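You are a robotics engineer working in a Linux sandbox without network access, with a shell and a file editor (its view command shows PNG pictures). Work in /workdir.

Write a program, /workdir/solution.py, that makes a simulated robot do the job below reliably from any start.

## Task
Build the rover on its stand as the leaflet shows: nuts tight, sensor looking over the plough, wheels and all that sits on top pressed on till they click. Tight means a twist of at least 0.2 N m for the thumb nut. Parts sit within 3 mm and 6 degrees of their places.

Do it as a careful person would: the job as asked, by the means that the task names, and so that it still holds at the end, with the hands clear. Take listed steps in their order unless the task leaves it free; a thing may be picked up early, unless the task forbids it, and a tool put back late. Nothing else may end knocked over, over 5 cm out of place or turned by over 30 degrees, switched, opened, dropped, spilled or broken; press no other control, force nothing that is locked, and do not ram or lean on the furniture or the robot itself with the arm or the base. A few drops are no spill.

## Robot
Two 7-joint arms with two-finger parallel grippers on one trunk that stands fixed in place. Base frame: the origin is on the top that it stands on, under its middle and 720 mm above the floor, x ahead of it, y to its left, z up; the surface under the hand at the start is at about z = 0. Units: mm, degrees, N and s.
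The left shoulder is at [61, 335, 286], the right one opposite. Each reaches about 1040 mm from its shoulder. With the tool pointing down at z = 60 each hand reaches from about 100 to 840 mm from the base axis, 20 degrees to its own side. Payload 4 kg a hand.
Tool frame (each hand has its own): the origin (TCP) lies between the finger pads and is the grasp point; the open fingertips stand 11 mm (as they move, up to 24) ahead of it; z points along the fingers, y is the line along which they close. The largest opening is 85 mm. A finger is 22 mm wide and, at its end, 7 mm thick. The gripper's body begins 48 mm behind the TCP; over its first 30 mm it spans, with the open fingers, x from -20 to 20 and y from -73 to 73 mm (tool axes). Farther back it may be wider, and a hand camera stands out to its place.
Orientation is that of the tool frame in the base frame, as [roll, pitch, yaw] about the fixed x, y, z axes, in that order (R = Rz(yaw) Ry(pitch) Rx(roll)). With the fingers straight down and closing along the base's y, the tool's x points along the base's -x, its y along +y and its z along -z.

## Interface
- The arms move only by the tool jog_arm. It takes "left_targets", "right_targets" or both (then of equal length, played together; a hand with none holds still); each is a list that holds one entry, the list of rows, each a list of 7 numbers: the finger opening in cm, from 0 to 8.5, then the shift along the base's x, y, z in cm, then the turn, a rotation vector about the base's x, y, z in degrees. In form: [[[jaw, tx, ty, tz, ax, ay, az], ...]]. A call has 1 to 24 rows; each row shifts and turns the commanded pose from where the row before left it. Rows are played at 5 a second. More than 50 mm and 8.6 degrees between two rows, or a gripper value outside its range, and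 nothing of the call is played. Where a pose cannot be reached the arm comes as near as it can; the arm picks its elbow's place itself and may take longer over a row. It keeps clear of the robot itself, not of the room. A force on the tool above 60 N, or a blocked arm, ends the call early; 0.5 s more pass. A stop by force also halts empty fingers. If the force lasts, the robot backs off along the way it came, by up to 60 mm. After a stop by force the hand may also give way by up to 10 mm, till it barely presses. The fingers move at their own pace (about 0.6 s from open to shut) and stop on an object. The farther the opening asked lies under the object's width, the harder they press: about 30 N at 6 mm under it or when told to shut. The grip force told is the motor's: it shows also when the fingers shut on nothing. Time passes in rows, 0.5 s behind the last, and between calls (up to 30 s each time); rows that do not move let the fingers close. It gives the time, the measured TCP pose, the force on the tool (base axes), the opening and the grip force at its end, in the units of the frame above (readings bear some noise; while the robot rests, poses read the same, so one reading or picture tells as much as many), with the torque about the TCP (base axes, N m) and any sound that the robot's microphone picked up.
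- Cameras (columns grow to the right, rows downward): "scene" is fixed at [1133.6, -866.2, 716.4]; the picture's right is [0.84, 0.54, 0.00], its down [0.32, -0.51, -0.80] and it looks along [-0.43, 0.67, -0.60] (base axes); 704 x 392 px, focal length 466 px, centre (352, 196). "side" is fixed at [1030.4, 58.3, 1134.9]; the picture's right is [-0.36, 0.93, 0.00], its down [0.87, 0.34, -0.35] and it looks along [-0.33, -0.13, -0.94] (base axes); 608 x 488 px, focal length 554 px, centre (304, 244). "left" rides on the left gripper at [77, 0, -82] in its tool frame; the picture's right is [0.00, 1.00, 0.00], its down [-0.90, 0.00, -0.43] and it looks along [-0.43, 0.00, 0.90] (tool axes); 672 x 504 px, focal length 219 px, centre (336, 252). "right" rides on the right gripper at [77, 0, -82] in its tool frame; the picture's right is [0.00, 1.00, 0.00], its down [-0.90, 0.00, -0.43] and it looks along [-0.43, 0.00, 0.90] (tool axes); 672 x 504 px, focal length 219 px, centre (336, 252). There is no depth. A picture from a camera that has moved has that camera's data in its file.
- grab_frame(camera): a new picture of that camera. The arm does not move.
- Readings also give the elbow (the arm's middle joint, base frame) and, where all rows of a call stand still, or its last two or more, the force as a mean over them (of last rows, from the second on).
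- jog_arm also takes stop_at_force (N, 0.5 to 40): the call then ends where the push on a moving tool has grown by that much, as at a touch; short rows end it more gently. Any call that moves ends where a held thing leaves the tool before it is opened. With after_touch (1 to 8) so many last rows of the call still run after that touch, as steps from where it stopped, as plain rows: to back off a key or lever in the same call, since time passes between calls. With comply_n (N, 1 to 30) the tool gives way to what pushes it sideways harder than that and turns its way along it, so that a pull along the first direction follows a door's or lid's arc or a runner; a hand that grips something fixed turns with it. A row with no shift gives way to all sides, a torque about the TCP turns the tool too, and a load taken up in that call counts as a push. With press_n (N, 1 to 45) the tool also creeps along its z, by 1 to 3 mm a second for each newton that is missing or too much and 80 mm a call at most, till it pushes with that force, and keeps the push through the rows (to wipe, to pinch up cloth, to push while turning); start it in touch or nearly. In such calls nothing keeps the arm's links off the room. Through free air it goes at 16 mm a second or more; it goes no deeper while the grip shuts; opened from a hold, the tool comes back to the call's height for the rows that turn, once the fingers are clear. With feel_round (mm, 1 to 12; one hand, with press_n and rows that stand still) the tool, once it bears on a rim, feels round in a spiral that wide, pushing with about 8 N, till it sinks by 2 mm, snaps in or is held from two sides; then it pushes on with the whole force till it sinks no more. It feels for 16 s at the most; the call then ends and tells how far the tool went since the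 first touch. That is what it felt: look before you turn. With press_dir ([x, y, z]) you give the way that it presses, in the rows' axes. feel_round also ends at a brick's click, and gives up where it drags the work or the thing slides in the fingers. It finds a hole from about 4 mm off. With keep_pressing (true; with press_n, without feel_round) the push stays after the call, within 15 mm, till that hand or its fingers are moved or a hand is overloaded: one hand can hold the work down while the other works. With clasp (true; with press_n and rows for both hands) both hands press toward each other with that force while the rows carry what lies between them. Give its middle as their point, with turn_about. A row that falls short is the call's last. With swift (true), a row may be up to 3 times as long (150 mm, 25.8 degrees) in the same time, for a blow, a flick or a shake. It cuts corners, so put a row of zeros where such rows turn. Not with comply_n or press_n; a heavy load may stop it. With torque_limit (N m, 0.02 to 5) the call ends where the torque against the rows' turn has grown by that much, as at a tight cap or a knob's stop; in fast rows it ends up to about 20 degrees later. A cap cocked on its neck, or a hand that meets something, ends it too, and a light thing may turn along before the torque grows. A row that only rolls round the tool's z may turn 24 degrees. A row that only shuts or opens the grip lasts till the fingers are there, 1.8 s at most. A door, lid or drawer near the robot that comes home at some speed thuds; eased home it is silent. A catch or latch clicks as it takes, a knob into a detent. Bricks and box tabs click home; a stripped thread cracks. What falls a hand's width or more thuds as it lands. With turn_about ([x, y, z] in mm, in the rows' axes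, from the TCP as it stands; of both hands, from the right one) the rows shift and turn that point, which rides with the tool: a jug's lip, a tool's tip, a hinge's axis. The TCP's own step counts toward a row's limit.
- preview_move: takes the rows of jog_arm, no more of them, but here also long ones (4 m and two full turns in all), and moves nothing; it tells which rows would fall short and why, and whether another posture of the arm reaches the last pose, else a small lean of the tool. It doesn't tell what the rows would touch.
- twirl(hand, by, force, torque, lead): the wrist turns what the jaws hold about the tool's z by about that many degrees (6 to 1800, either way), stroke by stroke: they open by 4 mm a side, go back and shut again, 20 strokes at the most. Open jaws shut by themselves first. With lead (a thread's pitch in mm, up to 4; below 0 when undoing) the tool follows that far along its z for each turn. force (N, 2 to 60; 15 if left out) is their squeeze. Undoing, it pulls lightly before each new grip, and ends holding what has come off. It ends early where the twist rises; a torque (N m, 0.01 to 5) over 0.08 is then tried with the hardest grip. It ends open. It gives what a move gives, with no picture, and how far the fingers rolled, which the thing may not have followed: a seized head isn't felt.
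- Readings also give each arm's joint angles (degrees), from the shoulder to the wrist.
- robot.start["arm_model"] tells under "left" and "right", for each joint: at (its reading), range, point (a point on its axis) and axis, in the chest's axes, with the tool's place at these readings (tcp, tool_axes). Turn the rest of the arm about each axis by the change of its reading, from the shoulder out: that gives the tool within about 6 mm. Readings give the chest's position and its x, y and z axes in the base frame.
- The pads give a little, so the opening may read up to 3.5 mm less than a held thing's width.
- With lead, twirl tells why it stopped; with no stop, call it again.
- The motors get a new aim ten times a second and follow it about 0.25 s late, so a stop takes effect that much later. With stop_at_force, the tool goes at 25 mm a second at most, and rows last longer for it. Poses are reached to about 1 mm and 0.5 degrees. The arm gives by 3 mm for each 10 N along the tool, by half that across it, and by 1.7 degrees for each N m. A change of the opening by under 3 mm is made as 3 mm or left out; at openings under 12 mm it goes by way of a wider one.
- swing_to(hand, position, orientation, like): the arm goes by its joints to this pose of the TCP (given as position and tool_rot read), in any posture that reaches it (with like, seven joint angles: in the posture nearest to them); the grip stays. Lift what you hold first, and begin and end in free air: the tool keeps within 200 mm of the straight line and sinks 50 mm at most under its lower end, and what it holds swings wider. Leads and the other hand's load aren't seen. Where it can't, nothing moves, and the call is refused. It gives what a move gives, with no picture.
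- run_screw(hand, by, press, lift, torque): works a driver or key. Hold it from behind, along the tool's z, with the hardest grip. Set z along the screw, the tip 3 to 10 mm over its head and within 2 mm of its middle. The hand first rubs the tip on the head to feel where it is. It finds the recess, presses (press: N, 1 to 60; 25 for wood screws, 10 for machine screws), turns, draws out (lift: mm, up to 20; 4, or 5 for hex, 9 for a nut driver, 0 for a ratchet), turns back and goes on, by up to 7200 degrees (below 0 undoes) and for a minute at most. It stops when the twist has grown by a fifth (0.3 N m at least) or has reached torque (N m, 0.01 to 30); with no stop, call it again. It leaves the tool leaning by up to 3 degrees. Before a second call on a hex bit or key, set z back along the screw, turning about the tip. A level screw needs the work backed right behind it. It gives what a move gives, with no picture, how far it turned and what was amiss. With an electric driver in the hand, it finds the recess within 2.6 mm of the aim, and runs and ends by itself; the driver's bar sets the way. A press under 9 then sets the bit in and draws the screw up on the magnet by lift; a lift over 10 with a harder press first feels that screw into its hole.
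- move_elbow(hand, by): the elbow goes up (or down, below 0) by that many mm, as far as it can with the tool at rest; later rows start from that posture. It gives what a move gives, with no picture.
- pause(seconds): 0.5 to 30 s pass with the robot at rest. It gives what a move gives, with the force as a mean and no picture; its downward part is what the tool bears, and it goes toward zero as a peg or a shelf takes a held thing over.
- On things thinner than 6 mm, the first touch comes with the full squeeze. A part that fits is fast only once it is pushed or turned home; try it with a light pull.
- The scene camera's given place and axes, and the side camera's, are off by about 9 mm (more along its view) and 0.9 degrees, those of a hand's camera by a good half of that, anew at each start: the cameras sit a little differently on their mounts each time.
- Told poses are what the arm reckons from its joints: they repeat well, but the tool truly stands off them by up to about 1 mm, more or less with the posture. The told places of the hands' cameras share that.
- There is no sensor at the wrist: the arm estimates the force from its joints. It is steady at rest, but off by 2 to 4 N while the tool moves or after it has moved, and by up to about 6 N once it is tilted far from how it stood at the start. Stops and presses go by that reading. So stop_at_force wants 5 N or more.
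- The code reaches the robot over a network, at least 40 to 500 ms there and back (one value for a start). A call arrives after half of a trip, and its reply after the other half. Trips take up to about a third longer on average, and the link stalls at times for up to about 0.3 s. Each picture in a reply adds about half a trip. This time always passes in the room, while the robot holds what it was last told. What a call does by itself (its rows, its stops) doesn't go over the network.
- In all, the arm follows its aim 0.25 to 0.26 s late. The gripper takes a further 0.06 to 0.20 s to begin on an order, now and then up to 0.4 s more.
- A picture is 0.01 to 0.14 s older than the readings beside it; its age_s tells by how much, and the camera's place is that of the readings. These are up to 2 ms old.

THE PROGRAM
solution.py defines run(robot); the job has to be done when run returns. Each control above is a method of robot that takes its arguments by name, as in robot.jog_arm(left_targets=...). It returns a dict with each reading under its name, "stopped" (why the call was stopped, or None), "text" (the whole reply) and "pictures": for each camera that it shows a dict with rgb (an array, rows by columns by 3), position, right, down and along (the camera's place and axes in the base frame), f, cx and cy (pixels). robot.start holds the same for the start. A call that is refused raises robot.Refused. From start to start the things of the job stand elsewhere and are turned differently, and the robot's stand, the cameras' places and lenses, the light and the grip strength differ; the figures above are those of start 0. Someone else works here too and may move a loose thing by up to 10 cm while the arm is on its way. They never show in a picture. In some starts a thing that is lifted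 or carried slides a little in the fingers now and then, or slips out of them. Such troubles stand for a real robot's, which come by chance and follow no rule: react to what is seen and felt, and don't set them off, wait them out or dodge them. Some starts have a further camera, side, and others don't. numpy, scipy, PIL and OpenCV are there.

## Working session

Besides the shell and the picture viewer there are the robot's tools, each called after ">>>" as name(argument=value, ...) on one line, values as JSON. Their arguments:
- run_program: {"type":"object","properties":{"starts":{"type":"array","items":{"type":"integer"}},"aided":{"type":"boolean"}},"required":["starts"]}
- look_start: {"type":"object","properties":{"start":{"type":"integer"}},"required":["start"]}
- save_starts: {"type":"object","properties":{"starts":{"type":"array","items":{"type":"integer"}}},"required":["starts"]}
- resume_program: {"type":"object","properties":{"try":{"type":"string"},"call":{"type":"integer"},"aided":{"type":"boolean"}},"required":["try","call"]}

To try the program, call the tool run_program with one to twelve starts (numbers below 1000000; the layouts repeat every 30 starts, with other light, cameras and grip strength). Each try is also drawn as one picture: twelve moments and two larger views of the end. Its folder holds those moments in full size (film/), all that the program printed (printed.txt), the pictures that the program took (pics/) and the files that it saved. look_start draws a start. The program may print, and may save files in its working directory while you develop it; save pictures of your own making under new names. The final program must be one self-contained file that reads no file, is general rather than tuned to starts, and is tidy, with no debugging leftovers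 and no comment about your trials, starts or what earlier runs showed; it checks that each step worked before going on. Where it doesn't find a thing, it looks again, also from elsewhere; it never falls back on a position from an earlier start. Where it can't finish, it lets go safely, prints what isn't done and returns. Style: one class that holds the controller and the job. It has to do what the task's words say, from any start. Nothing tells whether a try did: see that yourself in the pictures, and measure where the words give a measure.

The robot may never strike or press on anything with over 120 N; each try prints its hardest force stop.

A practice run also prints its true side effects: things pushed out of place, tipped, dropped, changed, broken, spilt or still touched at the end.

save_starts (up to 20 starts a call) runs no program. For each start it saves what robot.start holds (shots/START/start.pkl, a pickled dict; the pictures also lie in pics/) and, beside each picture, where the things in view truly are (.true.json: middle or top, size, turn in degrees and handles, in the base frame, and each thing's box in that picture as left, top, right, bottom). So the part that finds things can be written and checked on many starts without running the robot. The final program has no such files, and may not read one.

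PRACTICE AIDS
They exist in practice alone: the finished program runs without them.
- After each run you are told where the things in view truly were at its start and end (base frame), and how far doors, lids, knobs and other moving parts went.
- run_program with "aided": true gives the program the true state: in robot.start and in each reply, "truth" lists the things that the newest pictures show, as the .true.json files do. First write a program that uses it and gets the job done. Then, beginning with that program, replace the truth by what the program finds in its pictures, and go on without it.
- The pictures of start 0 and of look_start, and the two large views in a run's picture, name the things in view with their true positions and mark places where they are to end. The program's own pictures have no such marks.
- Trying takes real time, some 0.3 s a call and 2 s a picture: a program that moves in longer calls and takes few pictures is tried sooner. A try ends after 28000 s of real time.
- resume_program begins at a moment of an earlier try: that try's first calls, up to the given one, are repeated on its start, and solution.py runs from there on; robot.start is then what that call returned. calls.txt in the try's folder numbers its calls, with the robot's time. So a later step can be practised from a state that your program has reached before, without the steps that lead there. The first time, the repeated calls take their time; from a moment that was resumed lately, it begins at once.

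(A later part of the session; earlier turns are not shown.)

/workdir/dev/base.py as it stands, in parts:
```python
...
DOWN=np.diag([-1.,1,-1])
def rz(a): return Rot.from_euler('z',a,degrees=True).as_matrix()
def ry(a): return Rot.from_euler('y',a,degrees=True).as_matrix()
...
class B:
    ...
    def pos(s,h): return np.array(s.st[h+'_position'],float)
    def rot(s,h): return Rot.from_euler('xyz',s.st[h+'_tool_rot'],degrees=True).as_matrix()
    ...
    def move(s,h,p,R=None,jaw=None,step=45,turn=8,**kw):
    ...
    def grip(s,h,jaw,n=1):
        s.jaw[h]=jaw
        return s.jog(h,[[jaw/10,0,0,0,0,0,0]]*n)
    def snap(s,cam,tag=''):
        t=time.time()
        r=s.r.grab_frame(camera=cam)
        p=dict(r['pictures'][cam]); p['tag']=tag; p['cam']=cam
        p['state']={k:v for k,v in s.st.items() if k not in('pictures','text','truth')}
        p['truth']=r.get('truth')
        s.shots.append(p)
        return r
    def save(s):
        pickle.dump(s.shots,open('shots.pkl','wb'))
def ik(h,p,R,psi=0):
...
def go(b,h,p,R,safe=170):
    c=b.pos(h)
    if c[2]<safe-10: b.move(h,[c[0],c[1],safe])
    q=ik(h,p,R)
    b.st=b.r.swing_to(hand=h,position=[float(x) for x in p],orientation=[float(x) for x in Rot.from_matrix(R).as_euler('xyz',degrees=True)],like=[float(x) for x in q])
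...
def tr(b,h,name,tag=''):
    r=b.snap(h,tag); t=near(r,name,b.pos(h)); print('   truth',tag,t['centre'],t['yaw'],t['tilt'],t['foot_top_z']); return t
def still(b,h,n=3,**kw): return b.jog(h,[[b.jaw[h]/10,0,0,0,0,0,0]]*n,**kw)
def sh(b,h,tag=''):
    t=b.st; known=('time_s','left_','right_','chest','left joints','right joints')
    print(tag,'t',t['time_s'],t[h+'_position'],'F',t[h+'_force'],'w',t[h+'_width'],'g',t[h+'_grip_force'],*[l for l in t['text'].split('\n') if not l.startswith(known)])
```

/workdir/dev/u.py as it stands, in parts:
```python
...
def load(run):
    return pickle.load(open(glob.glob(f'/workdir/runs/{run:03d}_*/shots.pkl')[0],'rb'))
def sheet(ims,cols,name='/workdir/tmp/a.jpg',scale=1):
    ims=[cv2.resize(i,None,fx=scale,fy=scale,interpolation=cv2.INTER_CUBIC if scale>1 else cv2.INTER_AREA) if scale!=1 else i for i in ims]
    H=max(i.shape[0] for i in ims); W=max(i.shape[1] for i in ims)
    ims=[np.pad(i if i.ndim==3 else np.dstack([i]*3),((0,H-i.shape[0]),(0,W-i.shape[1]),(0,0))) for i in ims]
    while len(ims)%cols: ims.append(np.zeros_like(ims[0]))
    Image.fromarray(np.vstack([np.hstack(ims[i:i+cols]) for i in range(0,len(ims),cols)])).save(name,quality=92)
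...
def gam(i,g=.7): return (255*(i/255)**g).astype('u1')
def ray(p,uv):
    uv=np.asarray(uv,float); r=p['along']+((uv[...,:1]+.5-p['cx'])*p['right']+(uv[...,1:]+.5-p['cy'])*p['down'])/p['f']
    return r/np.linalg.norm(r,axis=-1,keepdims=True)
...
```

View /workdir/runs/011_start27/film.png

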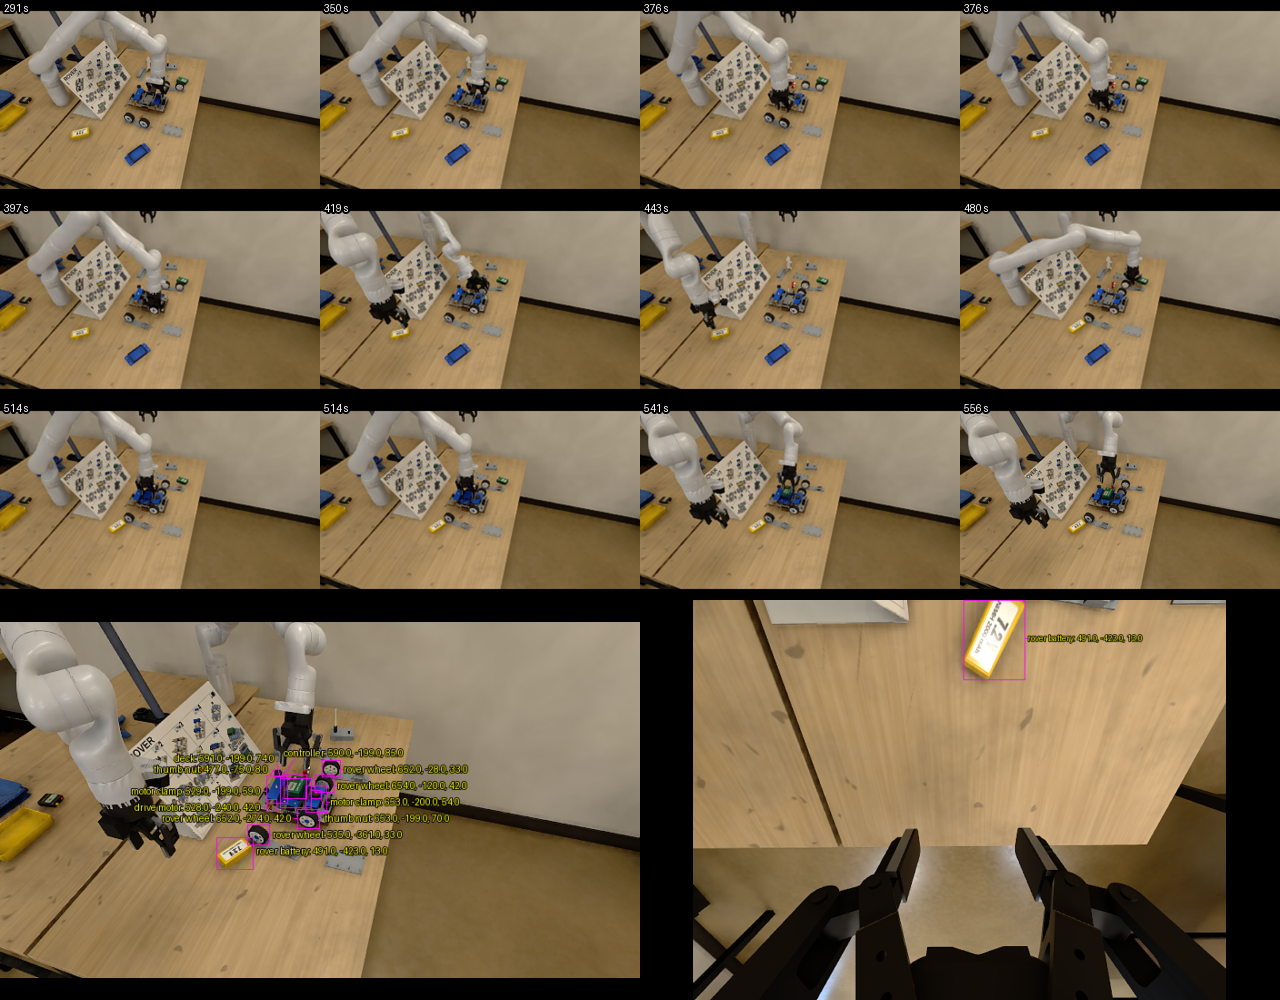

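```bash
cd /workdir; tail -2 runs/011_start27/calls.txt
cat > dev/e8.py <<'E'
def fine(b,h,p,R):
    b.move(h,p,R); b.move(h,p,R)
def run(robot):
    b=B(robot); t0=time.time(); h='left'; C=np.array([591.3,-199,0])
    R=b.rot(h); b.grip(h,0); q=C+[0,0,97+5]-24*R[:,2]
    b.move(h,q+[0,0,10],R); b.move(h,q-[0,0,8],R,step=4,stop_at_force=6); sh(b,h,'touch')
    still(b,h,8,press_n=25,press_dir=[0,0,-1]); sh(b,h,'press'); tr(b,h,'controller','pressed'); b.move(h,q+[0,0,80],R)
    # plough
    P=rz(-160.8)@ry(-34.6); o=np.array([443.8,184.3,5.9])
    G=rz(-90)@DOWN; g=np.array([0,0,34.4-14+25])
    R=P@G; p=o+P@g
    go(b,h,p-90*R[:,2],R); b.move(h,p-30*R[:,2],R,jaw=18); b.move(h,p,R); b.snap(h,'plough open'); b.grip(h,0); sh(b,h,'grip'); b.move(h,p+[0,0,130],R); tr(b,h,'plough','plough up')
    R=G; q=C+[116.8,0,19.7]+g; print(ik(h,q+[0,0,40],R))
    # set down for the right hand
    s=np.array([520,20,0])+g; go(b,h,s+[0,0,90],R); b.move(h,s+[0,0,8],R); b.move(h,s-[0,0,3],R,step=3,stop_at_force=5); sh(b,h,'set'); b.grip(h,18); b.move(h,s+[0,0,60],R); t=tr(b,h,'plough','plough set')
    go(b,'left',[400,380,280],rz(90)@DOWN); h='right'
    go(b,h,s+[0,0,90],R); b.move(h,s+[0,0,25],R,jaw=18); b.move(h,s,R); b.grip(h,0); sh(b,h,'grip'); b.move(h,s+[0,0,130],R); tr(b,h,'plough','plough up')
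    go(b,h,q+[0,0,90],R); fine(b,h,q+[0,0,20],R); tr(b,h,'plough','plough hover')
    b.move(h,q-[0,0,4],R,step=4,stop_at_force=6); sh(b,h,'down'); print(q); tr(b,h,'plough','plough touch')
    still(b,h,5,press_n=25,feel_round=3,press_dir=[0,0,-1]); sh(b,h,'feel'); tr(b,h,'plough','plough pressed')
    b.move(h,b.pos(h)+[3,0,0],R,jaw=12); sh(b,h,'open'); b.move(h,b.pos(h)+[0,0,70],R); tr(b,h,'plough','plough placed')
    # sensor
    P=rz(13); G=DOWN; g=np.array([0,0,20+23]); p=np.array([569.5,-51.3,0])+g; R=P@G
    go(b,h,p+[0,0,90],R); b.move(h,p+[0,0,40],R,jaw=60); b.snap(h,'sensor open'); b.move(h,p,R); b.grip(h,0); sh(b,h,'grip'); b.move(h,p+[0,0,130],R); b.snap(h,'sensor up')
    R=G; q=C+[98.2,0,34.6]+g
    go(b,h,q+[0,0,90],R); fine(b,h,q+[0,0,22],R); b.snap(h,'sensor hover')
    b.move(h,q-[0,0,4],R,step=4,stop_at_force=6); sh(b,h,'down'); print(q)
    still(b,h,5,press_n=25,feel_round=3,press_dir=[0,0,-1]); sh(b,h,'feel')
    b.grip(h,56); b.move(h,b.pos(h)+[0,0,70],R); b.snap(h,'sensor placed')
    # mast
    go(b,'right',[450,-600,250],rz(-90)@DOWN); h='left'
    P=rz(12); G=rz(90)@ry(15)@DOWN; g=np.array([0,0,72])-14*G[:,2]; p=np.array([605.2,200.2,0])+P@g; R=P@G
    go(b,h,p+[0,0,100],R); b.move(h,p+[0,0,70],R,jaw=30); b.snap(h,'mast open'); b.move(h,p,R); b.grip(h,0); sh(b,h,'grip'); b.move(h,p+[0,0,130],R); b.snap(h,'mast up')
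    R=G; q=C+[-98.1,0,50.1-23.3]+g
    go(b,h,q+[0,0,90],R); fine(b,h,q+[0,0,28],R); b.snap(h,'mast hover')
    b.move(h,q-[0,0,4],R,step=4,stop_at_force=6); sh(b,h,'down'); print(q)
    still(b,h,5,press_n=25,feel_round=3,press_dir=[0,0,-1]); sh(b,h,'feel'); b.snap(h,'mast pressed')
    b.grip(h,25); b.move(h,b.pos(h)+[0,0,90],R); b.snap(h,'mast placed')
    b.save()
    print(time.time()-t0,b.st['time_s'])
E
cat dev/base.py dev/e8.py > solution.py; cd dev; python -c "
from base import *
C=np.array([591.3,-199,0])
P=rz(-160.8)@ry(-34.6); R=P@rz(-90)@DOWN; print(np.round(ik('left',np.array([443,184,40])-90*R[:,2],R)))
print(np.round(ik('left',[520,20,135],rz(-90)@DOWN)))
print(np.round(ik('left',C+[-98,0,210],rz(90)@ry(15)@DOWN)))
print(np.round(ik('right',C+[117,0,170],rz(-90)@DOWN)))
"
```

```text
218 555.7 s jog_arm
219 556.0 s grab_frame
[  7.  53.  -0.  69. -14.  89.  68.]
[  34.   42.   -0.   78.    0.   61. -124.]
[ 46.  48.  -0.  52. -11.  69.  47.]
[11. 56.  0. 41. -0. 83. 79.]
```

>>> resume_program(try="011_start27", call=218, aided=true)

```text
start 27: the program ran to its end; ended at 694 s after 74 calls; force stops 0; side effects: none; picture: runs/012_start27/film.png
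truly, at the start (base frame, mm): drive motor middle [813.0, -368.0, 16.0], turned -90.0 degrees; drive motor middle [753.0, -368.0, 16.0], turned -90.0 degrees; motor clamp middle [454.0, -456.0, 9.0], turned -86.0 degrees; drive motor middle [618.0, 85.0, 16.0], turned -97.0 degrees; drive motor middle [559.0, 92.0, 16.0], turned -97.0 degrees; motor clamp middle [833.0, 149.0, 9.0], turned 84.0 degrees; rover battery middle [325.0, -520.0, 13.0], turned -145.0 degrees; thumb nut middle [477.0, -75.0, 8.0], turned 62.0 degrees; thumb nut middle [439.0, -317.0, 8.0], turned -81.0 degrees; rover wheel middle [629.0, -372.0, 33.0], turned 83.0 degrees; rover wheel middle [747.0, -22.0, 33.0], turned 98.0 degrees; rover wheel middle [536.0, -361.0, 33.0], turned 83.0 degrees; rover wheel middle [654.0, -35.0, 33.0], turned 98.0 degrees; deck middle [655.0, -539.0, 8.0], turned -122.0 degrees; controller middle [749.0, 65.0, 12.0], turned 165.0 degrees; plough middle [459.0, 190.0, 14.0], turned -71.0 degrees
truly, at the end (base frame, mm): drive motor middle [528.0, -241.0, 42.0], turned 0.0 degrees; drive motor middle [652.0, -241.0, 42.0], turned 83.0 degrees; motor clamp middle [652.0, -200.0, 54.0], turned -90.0 degrees; drive motor middle [653.0, -158.0, 42.0], turned -116.0 degrees; drive motor middle [529.0, -158.0, 52.0], turned 90.0 degrees; motor clamp middle [529.0, -199.0, 59.0], turned 90.0 degrees; rover battery middle [699.0, 59.0, 22.0], turned -72.0 degrees; thumb nut middle [477.0, -75.0, 8.0], turned 62.0 degrees; thumb nut middle [653.0, -199.0, 70.0], turned -113.0 degrees; rover wheel middle [652.0, -274.0, 42.0], turned 1.0 degrees; rover wheel middle [653.0, -125.0, 42.0], turned -1.0 degrees; rover wheel middle [535.0, -361.0, 33.0], turned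 92.0 degrees; rover wheel middle [636.0, 143.0, 29.0], turned -112.0 degrees; deck middle [591.0, -199.0, 74.0], turned -90.0 degrees; controller middle [749.0, 145.0, 12.0], turned 178.0 degrees; plough middle [701.0, -200.0, 37.0], turned 90.0 degrees
ugh hover [700.0, -198.0, 51.0] 90.0 0 [33.0, 68.0]
down t 615.0 [709.1, -199.2, 72.4] F [-0.6, -1.1, 2.4] w 4.1 g 25.8 hardest press of base, trunk or arm so far: 42 N stopped in row 7 (right hand): the force on the tool changed by as much as was asked; the commanded pose now lies on the row's line, as far along as the tool got
[ 708.1 -199.    65.1]
   truth plough touch [701.0, -199.0, 38.0] 90.0 0 [20.0, 55.0]
feel t 623.5 [707.9, -200.3, 71.0] F [-2.3, -1.8, 1.5] w 4.1 g 25.9 the right tool went since the first touch: [-1.3, -1.2, -1.2] heard: snap hardest press of base, trunk or arm so far: 42 N stopped in row 5 (right hand): it sank and bears again, or is held from two sides; the commanded pose is now the measured one
   truth plough pressed [701.0, -200.0, 37.0] 90.0 0 [19.0, 54.0]
open t 626.2 [711.0, -200.6, 70.5] F [-2.9, -1.4, 3.0] w 11.9 g 0.1 hardest press of base, trunk or arm so far: 42 N
   truth plough placed [701.0, -200.0, 37.0] 90.0 0 [19.0, 54.0]
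grip t 639.1 [569.5, -50.8, 42.5] F [-1.8, -1.2, 0.3] w 44.1 g 29.6 hardest press of base, trunk or arm so far: 42 N
down t 647.5 [688.7, -199.1, 92.4] F [-3.5, -0.3, 1.2] w 44.1 g 29.2 hardest press of base, trunk or arm so far: 42 N stopped in row 4 (right hand): the force on the tool changed by as much as was asked; the commanded pose now lies on the row's line, as far along as the tool got
[ 689.5 -199.    77.6]
feel t 651.1 [688.8, -199.7, 81.3] F [-1.9, -1.3, 1.0] w 44.1 g 29.5 the right tool went since the first touch: [0.1, -0.2, -9.2] heard: snap hardest press of base, trunk or arm so far: 42 N stopped in row 5 (right hand): it sank and bears again, or is held from two sides; the commanded pose is now the measured one
grip t 665.3 [603.8, 203.6, 85.6] F [0.9, -3.3, -1.9] w 4.1 g 25.8 hardest press of base, trunk or arm so far: 42 N
down t 674.8 [492.4, -195.7, 122.7] F [0.8, -4.3, -3.1] w 4.1 g 26.2 hardest press of base, trunk or arm so far: 42 N stopped in row 6 (left hand): the force on the tool changed by as much as was asked; the commanded pose now lies on the row's line, as far along as the tool got
[ 493.2        -195.37653337  112.32296157]
feel t 690.8 [494.1, -197.0, 113.5] F [-0.8, -2.2, -1.7] w 4.1 g 26.3 the left tool went since the first touch: [1.5, -1.1, -5.8] heard: snap hardest press of base, trunk or arm so far: 42 N stopped in row 5 (left hand): it sank and bears again, or is held from two sides; the commanded pose is now the measured one
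135.69841599464417 693.8
```

```bash
cd /workdir; head -11 runs/012_start27/printed.txt | cut -c1-330; sed -n 175,225p runs/012_start27/calls.txt | tr '\n' ';'; sed -n 175,225p runs/011_start27/calls.txt | tr '\n' ';'; cd dev; python -c "
from u import *
S=load(12); print([s['tag'] for s in S]); sheet([gam(s['rgb']) for s in S if s['tag'] in ('plough open','plough hover','plough placed','sensor hover','sensor placed','mast open','mast hover','mast pressed','mast placed')],3,scale=.75)"
```

```text
touch t 554.4 [591.5, -189.2, 113.0] F [-0.5, -1.9, -0.7] w 0.0 g 24.2 hardest press of base, trunk or arm so far: 42 N
press t 556.8 [591.6, -189.6, 98.4] F [-8.9, 5.6, 23.4] w 0.0 g 20.0 hardest press of base, trunk or arm so far: 42 N
   truth pressed [749.0, 145.0, 12.0] 178.0 0 [0.0, 24.0]
grip t 565.0 [467.9, 193.3, 43.1] F [1.5, -0.2, 0.6] w 4.1 g 26.7 hardest press of base, trunk or arm so far: 42 N
   truth plough up [459.0, 189.0, 145.0] -71.0 34 [118.0, 172.0]
None
set t 580.1 [520.3, 19.7, 51.4] F [1.9, -1.7, 1.2] w 4.1 g 25.9 hardest press of base, trunk or arm so far: 42 N stopped in row 3 (left hand): the force on the tool changed by as much as was asked; the commanded pose now lies on the row's line, as far along as the tool got
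   truth plough set [513.0, 21.0, 18.0] 90.0 0 [0.0, 35.0]
grip t 605.2 [520.1, 20.3, 45.9] F [-2.5, 0.0, 2.2] w 4.1 g 26.1 hardest press of base, trunk or arm so far: 42 N
   truth plough up [513.0, 20.0, 147.0] 90.0 1 [130.0, 165.0]
   truth plough hover [700.0, -198.0, 51.0] 90.0 0 [33.0, 68.0]
175 459.6 s grab_frame;176 466.1 s jog_arm;177 466.4 s grab_frame;178 467.7 s jog_arm;179 469.4 s jog_arm;180 469.7 s grab_frame;181 471.7 s jog_arm;182 475.1 s swing_to;183 476.3 s jog_arm;184 477.5 s jog_arm;185 477.8 s grab_frame;186 479.8 s jog_arm;187 481.4 s jog_arm;188 481.9 s grab_frame;189 484.5 s swing_to;190 485.7 s jog_arm;191 486.0 s grab_frame;192 487.2 s jog_arm;193 489.4 s jog_arm;194 489.7 s grab_frame;195 498.1 s jog_arm;196 498.4 s grab_frame;197 499.8 s jog_arm;198 501.1 s jog_arm;199 501.4 s grab_frame;200 502.6 s jog_arm;201 506.1 s swing_to;202 512.6 s swing_to;203 513.8 s jog_arm;204 514.8 s jog_arm;205 515.1 s grab_frame;206 516.8 s jog_arm;207 518.4 s jog_arm;208 518.7 s grab_frame;209 523.2 s swing_to;210 524.4 s jog_arm;211 524.7 s grab_frame;212 525.9 s jog_arm;213 527.9 s jog_arm;214 528.2 s grab_frame;215 545.9 s jog_arm;216 546.2 s grab_frame;217 548.6 s jog_arm;218 549.8 s jog_arm;219 551.4 s jog_arm;220 552.4 s jog_arm;221 554.4 s jog_arm;222 556.8 s jog_arm;223 557.1 s grab_frame;224 558.7 s jog_arm;225 561.0 s swing_to;175 460.8 s grab_frame;176 480.4 s jog_arm;177 480.7 s grab_frame;178 483.6 s jog_arm;179 485.2 s jog_arm;180 485.5 s grab_frame;181 487.1 s jog_arm;182 490.7 s swing_to;183 492.4 s jog_arm;184 493.5 s jog_arm;185 493.9 s grab_frame;186 495.7 s jog_arm;187 497.3 s jog_arm;188 497.7 s grab_frame;189 500.3 s swing_to;190 501.6 s jog_arm;191 501.9 s grab_frame;192 503.0 s jog_arm;193 505.3 s jog_arm;194 505.6 s grab_frame;195 513.8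 s jog_arm;196 514.1 s grab_frame;197 515.5 s jog_arm;198 516.9 s jog_arm;199 517.1 s grab_frame;200 518.3 s jog_arm;201 521.7 s swing_to;202 528.3 s swing_to;203 529.5 s jog_arm;204 530.6 s jog_arm;205 531.0 s grab_frame;206 533.1 s jog_arm;207 534.7 s jog_arm;208 535.0 s grab_frame;209 539.6 s swing_to;210 540.7 s jog_arm;211 541.0 s grab_frame;212 542.2 s jog_arm;213 544.5 s jog_arm;214 544.8 s grab_frame;215 552.8 s jog_arm;216 553.1 s grab_frame;217 554.5 s jog_arm;218 555.7 s jog_arm;219 556.0 s grab_frame;['pressed', 'plough open', 'plough up', 'plough set', 'plough up', 'plough hover', 'plough touch', 'plough pressed', 'plough placed', 'sensor open', 'sensor up', 'sensor hover', 'sensor placed', 'mast open', 'mast up', 'mast hover', 'mast pressed', 'mast placed']
```

View /workdir/tmp/a.jpg

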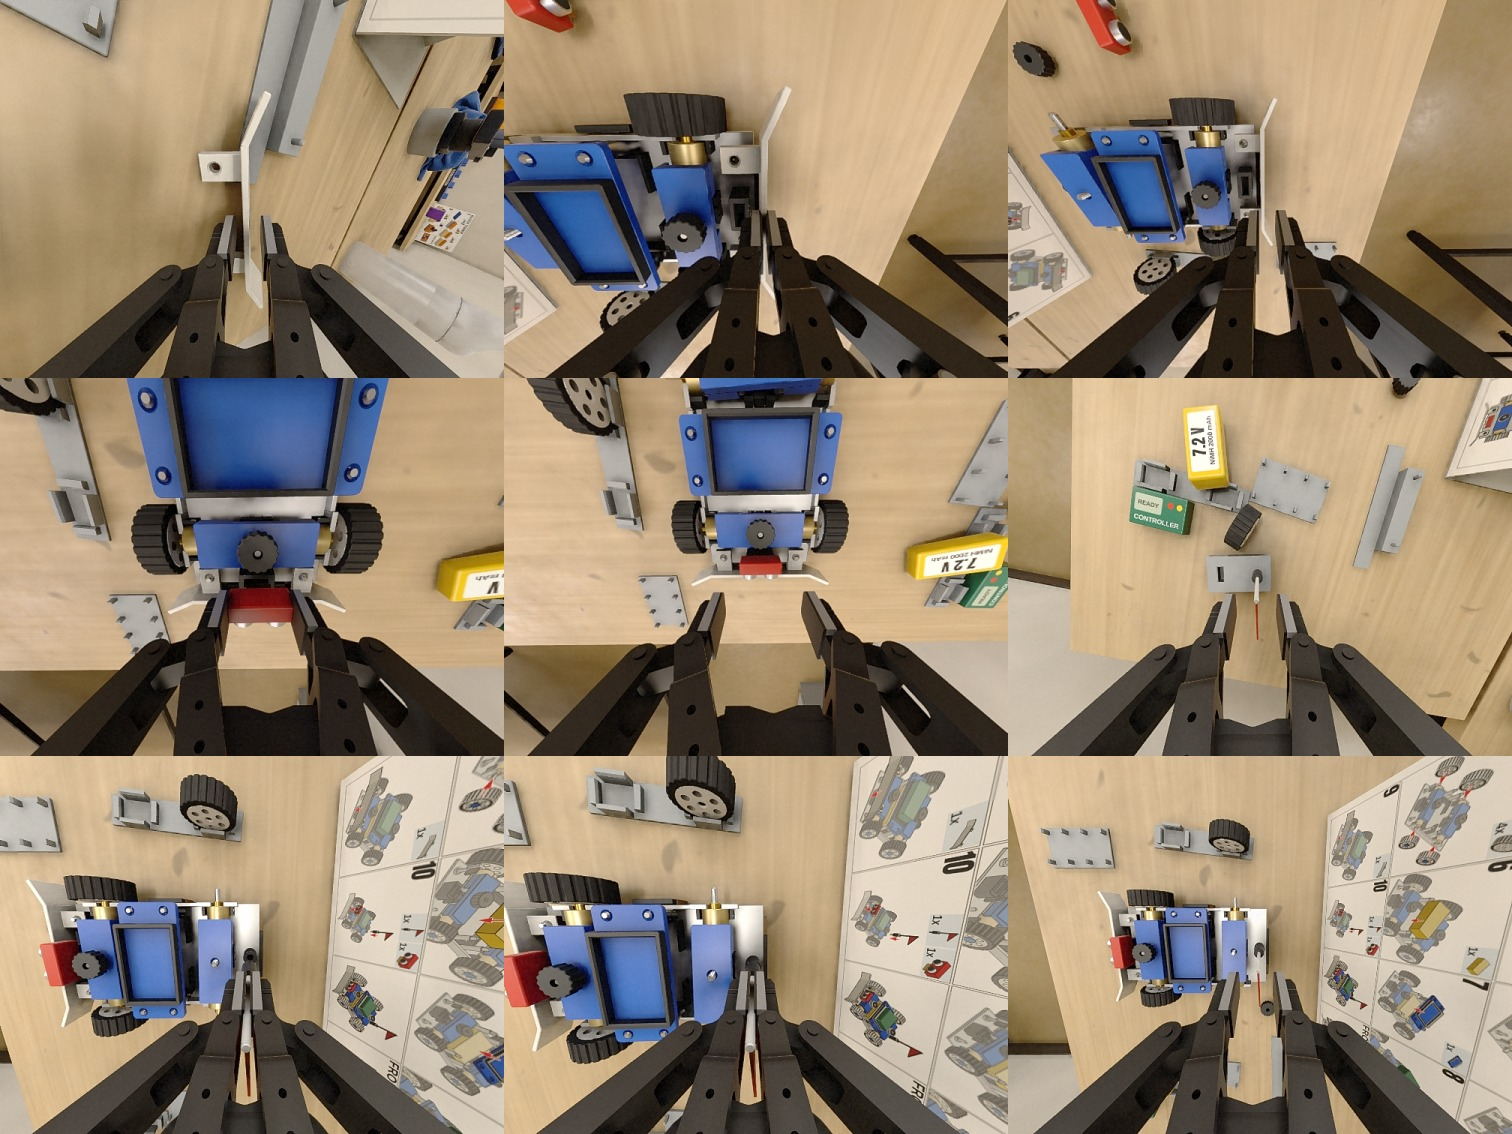

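```bash
cd /workdir
cat dev/ba.py; cat tab.py | head -20; cd dev; python -c "
from u import *
ims=[]
for i in (0,4,6,11,14,20):
    s=pickle.load(open(f'../shots/{i}/start.pkl','rb')); P=s['pictures']; print(i,s['left_position'],s['right_position'],s['left_tool_rot'],s['chest position'],P['scene']['position'],P['scene']['rgb'].shape,P['left']['rgb'].shape,P['left']['f'],P['right']['f'])
    ims.append(cv2.resize(P['scene']['rgb'],(640,400)))
sheet(ims,2)
for i in range(30):
    s=pickle.load(open(f'../shots/{i}/start.pkl','rb')); P=s['pictures']; print(i,np.round(s['left_position']),np.round(s['right_position']),P['left']['rgb'].shape,round(P['left']['f']),np.round(np.array(P['left']['position'])-s['left_position']),np.round(P['left']['along'],2))
"
```

```text
from u import *
from scipy.spatial.transform import Rotation as Rot
from scipy.optimize import least_squares
np.set_printoptions(precision=3,suppress=True,linewidth=200)
def axes(p): return np.stack([p['right'],p['down'],p['along']],1)
def calib(S,full=True):
    sift=cv2.SIFT_create(1500)
    mx=np.max([s['rgb'].max(2) for s in S],0)
    med=np.percentile([s['rgb'].max(2) for s in S],70,0)
    mask=cv2.erode((med>70).astype('u1'),np.ones((25,25)))
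    F=[sift.detectAndCompute(cv2.cvtColor(s['rgb'],cv2.COLOR_RGB2GRAY),mask) for s in S]
    I,J,A,B=[],[],[],[]
    bf=cv2.BFMatcher()
    for i in range(len(S)):
        for j in range(i):
            if np.linalg.norm(S[i]['position']-S[j]['position'])>200: continue
            for m,n in bf.knnMatch(F[i][1],F[j][1],k=2):
                if m.distance<.65*n.distance:
                    I.append(i);J.append(j);A.append(F[i][0][m.queryIdx].pt);B.append(F[j][0][m.trainIdx].pt)
    I,J,A,B=map(np.array,(I,J,A,B)); A-=.25;B-=.25
    P=np.array([s['position'] for s in S]); M=np.array([axes(s) for s in S])
    def res(x):
        P2=P+M@x[:3]; M2=M@Rot.from_rotvec(x[3:6],degrees=True).as_matrix()
        f=219.4+(x[6] if len(x)>6 else 0); k=x[7] if len(x)>6 else 0
        def ray(U,K):
            n=(U+.5-[336,252])/f; n=n*(1+k*(n**2).sum(1,keepdims=True))
            r=np.einsum('nij,nj->ni',M2[K],np.c_[n,np.ones(len(n))]); return r/np.linalg.norm(r,axis=1,keepdims=True)
        a,b=ray(A,I),ray(B,J); t=P2[J]-P2[I]; n=np.cross(t,a+b); n/=np.linalg.norm(n,axis=1,keepdims=True)
        return ((a-b)*n).sum(1)*219
    x=np.zeros(6)
    for sc in (10,3,1,.5): x=least_squares(res,x,loss='cauchy',f_scale=sc).x
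    print(len(I),x,np.median(abs(res(x))))
    y=least_squares(res,np.r_[x,0,0],loss='cauchy',f_scale=.5).x
    print('  ',y,np.median(abs(res(y))))
    return x
def fix(p,x):
    M=axes(p); q=dict(p); q['position']=p['position']+M@x[:3]; M=M@Rot.from_rotvec(x[3:6],degrees=True).as_matrix()
    q['right'],q['down'],q['along']=M.T; q['raw']={k:p[k] for k in('position','right','down','along')}
    return q
if __name__=='__main__':
    calib(load(5))
    S=load(6)+load(7); X={}
    calib(load(6))
    for h in('left','right'): X[h]=calib([s for s in S if s['cam']==h])
    pickle.dump([fix(s,X[s['cam']]) for s in S],open('S27.pkl','wb'))
import json,glob,pickle
for s in range(30):
    T={}
    for f in glob.glob(f'shots/{s}/pics/*.true.json'):
        d=json.load(open(f))
        for t in d['things']:
            T[(t['name'],tuple(t['centre']))]=t
    d=pickle.load(open(f'shots/{s}/start.pkl','rb'))
    print('==',s,list(d['pictures']),d['left_position'],d['right_position'],d['chest position'], [ (round(p['f']),p['rgb'].shape) for p in d['pictures'].values()])
    import collections
    by=collections.defaultdict(list)
    for k,t in sorted(T.items()):
        by[k[0]].append(f"{[int(x) for x in t['centre']]}y{int(t['yaw'])}t{t['tilt']}")
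    for k,v in by.items(): print('  ',k,' '.join(v))
0 [447.4, 105.7, 320.4] [482.2, -249.6, 293.0] [-180.0, 0.0, -180.0] [0.0, 0.0, 285.8] [1133.6 -866.2  716.4] (392, 704, 3) (504, 672, 3) 219.4 219.4
4 [401.2, 436.5, 318.1] [373.1, -47.8, 302.3] [180.0, -0.1, 180.0] [-0.0, 0.1, 285.9] [1134.2 -737.2 1026.2] (392, 704, 3) (504, 672, 3) 219.4 219.4
6 [445.3, 113.7, 321.2] [476.2, -262.0, 325.2] [-180.0, 0.1, 180.0] [0.0, -0.1, 285.8] [  968.4 -1062.1   665.5] (392, 704, 3) (504, 672, 3) 219.4 219.4
11 [444.5, 118.7, 292.8] [430.4, -162.3, 304.0] [180.0, 0.0, -179.9] [-0.0, 0.1, 285.8] [954.  529.4 992.4] (392, 704, 3) (504, 672, 3) 219.4 219.4
14 [408.9, 357.4, 329.3] [375.4, 26.4, 366.2] [-179.9, 0.0, 180.0] [0.1, 0.1, 285.9] [1192.5 -377.8  804.2] (392, 704, 3) (504, 672, 3) 219.4 219.4
20 [536.9, 83.3, 321.3] [475.5, -263.1, 283.3] [180.0, 0.0, 180.0] [-0.0, 0.0, 285.9] [1371.  -794.2  714.7] (392, 704, 3) (504, 672, 3) 219.4 219.4
0 [447. 106. 320.] [ 482. -250.  293.] (504, 672, 3) 219 [-77.   0.  82.] [ 0.43  0.   -0.9 ]
1 [440. 135. 319.] [ 450. -303.  298.] (504, 672, 3) 219 [-77.   0.  82.] [ 0.43 -0.   -0.9 ]
2 [441. 131. 310.] [ 485. -342.  264.] (504, 672, 3) 219 [-77.  -0.  82.] [ 0.43 -0.   -0.9 ]
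3 [443. 122. 328.] [ 433. -328.  318.] (504, 672, 3) 219 [-77.  -0.  82.] [ 0.43 -0.   -0.9 ]
4 [401. 436. 318.] [373. -48. 302.] (504, 672, 3) 219 [-77.  -0.  83.] [ 0.43 -0.   -0.9 ]
5 [444. 118. 287.] [ 468. -276.  341.] (504, 672, 3) 219 [-77.   0.  82.] [ 0.43  0.   -0.9 ]
6 [445. 114. 321.] [ 476. -262.  325.] (504, 672, 3) 219 [-77.  -0.  82.] [ 0.43 -0.   -0.9 ]
7 [449. 100. 316.] [ 394. -238.  366.] (504, 672, 3) 219 [-76.  -0.  83.] [ 0.43  0.   -0.9 ]
8 [447. 109. 325.] [ 479. -257.  318.] (504, 672, 3) 219 [-77.   0.  82.] [ 0.43 -0.   -0.9 ]
9 [452.  84. 299.] [ 458. -293.  286.] (504, 672, 3) 219 [-77.  -0.  82.] [ 0.43  0.   -0.9 ]
10 [443. 121. 300.] [ 464. -284.  332.] (504, 672, 3) 219 [-77.   0.  82.] [ 0.43 -0.   -0.9 ]
11 [444. 119. 293.] [ 430. -162.  304.] (504, 672, 3) 219 [-77.  -0.  82.] [ 0.43  0.   -0.9 ]
12 [426. 175. 321.] [ 438. -142.  272.] (504, 672, 3) 219 [-77.  -0.  82.] [ 0.43 -0.   -0.9 ]
13 [421. 184. 314.] [ 427. -170.  266.] (504, 672, 3) 219 [-77.   0.  82.] [ 0.43 -0.   -0.9 ]
14 [409. 357. 329.] [375.  26. 366.] (504, 672, 3) 219 [-77.   0.  82.] [ 0.43  0.   -0.9 ]
15 [444. 121. 300.] [ 495. -225.  275.] (504, 672, 3) 219 [-77.  -0.  82.] [ 0.43 -0.   -0.9 ]
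16 [325. 558. 456.] [ 432. -159.  321.] (504, 672, 3) 219 [-77.   0.  82.] [ 0.43  0.   -0.9 ]
17 [452.  82. 264.] [ 478. -260.  335.] (504, 672, 3) 219 [-77.   0.  82.] [ 0.43  0.   -0.9 ]
18 [430. 165. 356.] [ 427. -171.  286.] (504, 672, 3) 219 [-77.   0.  82.] [ 0.43 -0.   -0.9 ]
19 [449. 102. 293.] [ 466. -279.  273.] (504, 672, 3) 219 [-77.   0.  82.] [ 0.43 -0.   -0.9 ]
20 [537.  83. 321.] [ 476. -263.  283.] (504, 672, 3) 219 [-77.   0.  82.] [ 0.43 -0.   -0.9 ]
21 [426. 175. 296.] [ 408. -214.  360.] (504, 672, 3) 219 [-77.   0.  82.] [ 0.43 -0.   -0.9 ]
22 [366.  85. 337.] [ 377. -262.  337.] (504, 672, 3) 219 [-77.   0.  82.] [ 0.43  0.   -0.9 ]
23 [427. 171. 335.] [ 429. -164.  372.] (504, 672, 3) 219 [-77.   0.  82.] [ 0.43  0.   -0.9 ]
24 [442. 433. 277.] [ 499. -510.  296.] (504, 672, 3) 219 [-77.  -0.  82.] [ 0.43  0.   -0.9 ]
25 [456.  64. 373.] [ 458. -292.  290.] (504, 672, 3) 219 [-77.   0.  82.] [ 0.43 -0.   -0.9 ]
26 [424. 178. 326.] [ 410. -210.  367.] (504, 672, 3) 219 [-77.  -0.  82.] [ 0.43 -0.   -0.9 ]
27 [456.  54. 373.] [ 456. -296.  348.] (504, 672, 3) 219 [-77.   0.  82.] [ 0.43 -0.   -0.9 ]
28 [420. 188. 361.] [ 426. -173.  289.] (504, 672, 3) 219 [-77.   0.  82.] [ 0.43 -0.   -0.9 ]
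29 [368.  80. 366.] [ 450. -306.  288.] (504, 672, 3) 219 [-77.   0.  82.] [ 0.43 -0.   -0.9 ]
```

View /workdir/tmp/a.jpg

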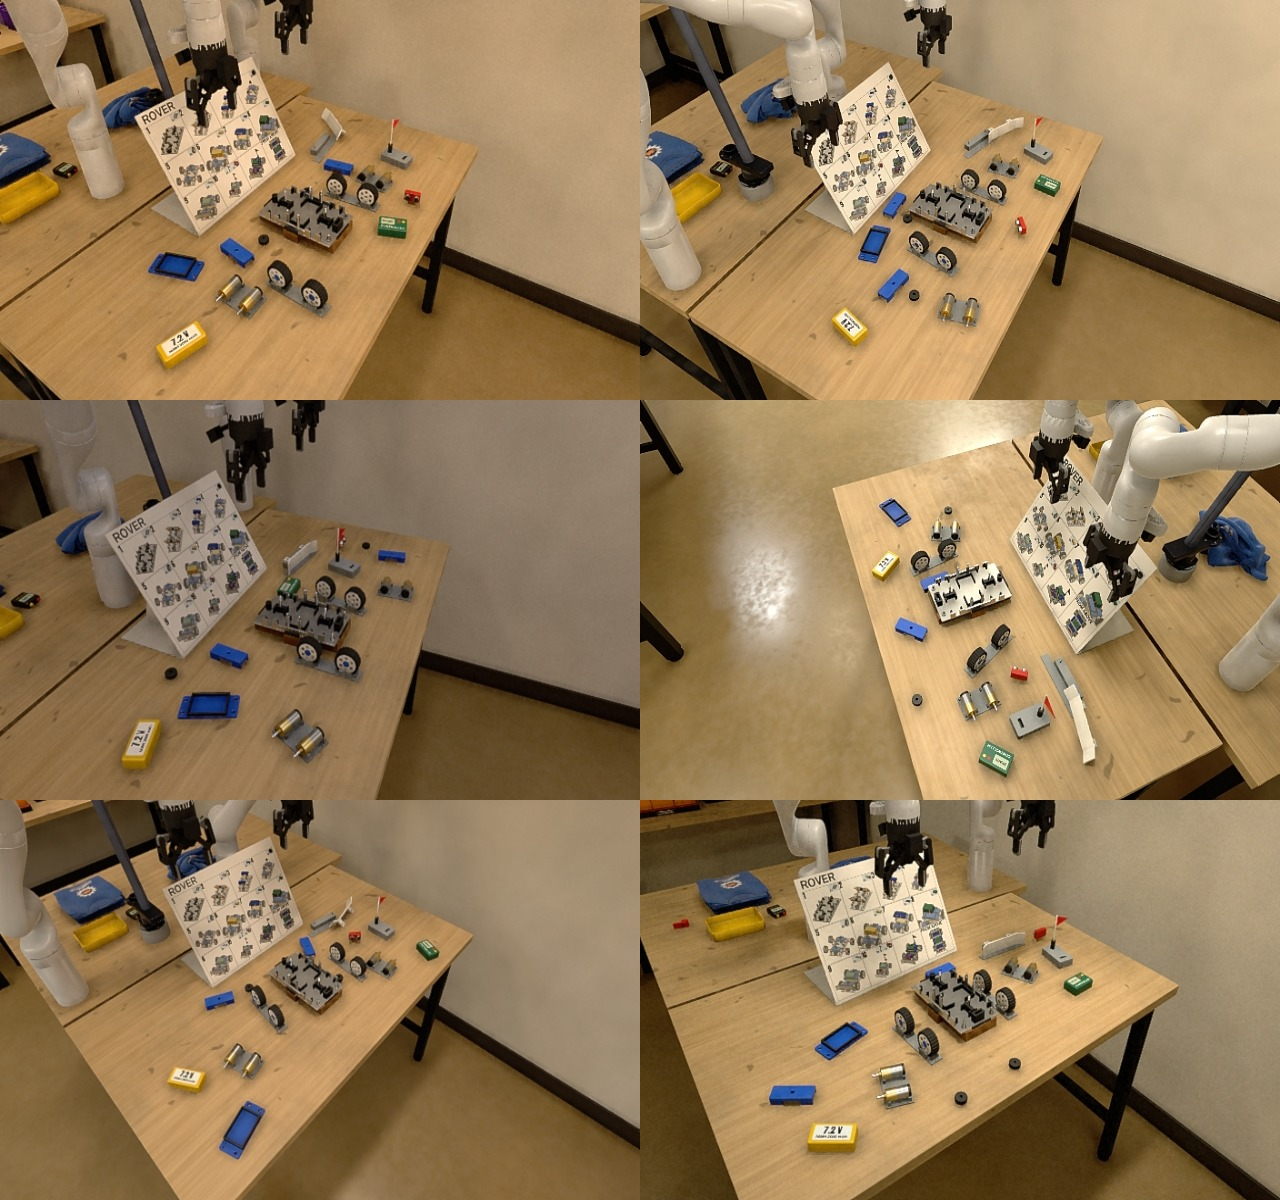

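```bash
cd /workdir/dev; python -c "
from u import *
L=lambda i:pickle.load(open(f'../shots/{i}/start.pkl','rb'))['pictures']['scene']
def at(i,u,v,z):
    p=L(i); p={k:np.array(x) for k,x in p.items()}; r=ray(p,[u*704/640,v*392/400]); return np.round(p['position']+r*(z-p['position'][2])/r[2])
print('wall',at(0,460,280,-720),at(0,630,368,-720),'corner',at(0,478,147,0),'pole',at(4,760-640,192,0),at(14,150,940-800,0),at(11,1180-640,575-400,0))
print('wall4',at(4,1080-640,255,-720),at(4,1270-640,342,-720),'corner',at(4,1103-640,135,0))
print('11',at(11,833-640,88,0),at(11,1010-640,42,0),at(11,1222-640,346,0))
"
cat > e9.py <<'E'
def run(robot):
    b=B(robot); t0=time.time(); print('began',time.strftime('%T'))
    cy=np.mean([t['centre'][1] for t in robot.start['truth'] if t['name']=='rover wheel'])
    for c in robot.start['pictures']:
        b.shots.append(dict(robot.start['pictures'][c],cam=c,tag='start',truth=robot.start['truth'],state={k:v for k,v in b.st.items() if k not in('pictures','text','truth')}))
    def look(h,x,y,z,yaw,snap=True):
        sg=1 if h=='left' else -1; az=np.degrees(np.arctan2(y-sg*330,x-60))
        for tilt in (0,10,20,30,40):
            R=rz(az)@ry(-tilt)@rz(yaw-az)@DOWN; q=ik(h,[x,y,z],R)
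            if q is not None and q[3]>25: break
        b.st=b.r.swing_to(hand=h,position=[float(x),float(y),float(z)],orientation=[float(x) for x in Rot.from_matrix(R).as_euler('xyz',degrees=True)],like=[float(x) for x in q])
        if b.st['stopped']: sh(b,h,'look')
        if snap: b.snap(h,'survey')
    look('left',430,min(cy+450,560),300,30,False)
    for h,sg in (('right',-1),('left',1)):
        for x,y,z,yaw in ((470,380,230,20),(560,170,240,50),(660,20,220,90),(740,170,220,135),(640,340,240,170),(480,400,230,110)):
            look(h,x,cy+sg*y,z,sg*yaw)
    b.save(); print(round(time.time()-t0),b.st['time_s'],[l for l in b.st['text'].split('\n') if 'hardest' in l])
E
cat base.py e9.py > ../solution.py
```

```text
wall [ 955.  617. -720.] [1630.  566. -720.] corner [931. 422.   0.] pole [-14. -23.   0.] [ 23. -36.   0.] [33. 35.  0.]
wall4 [ 837.  949. -720.] [1670.  924. -720.] corner [854. 801.   0.]
11 [ 954. -707.    0.] [ 263. -692.    0.] [246. 456.   0.]
```

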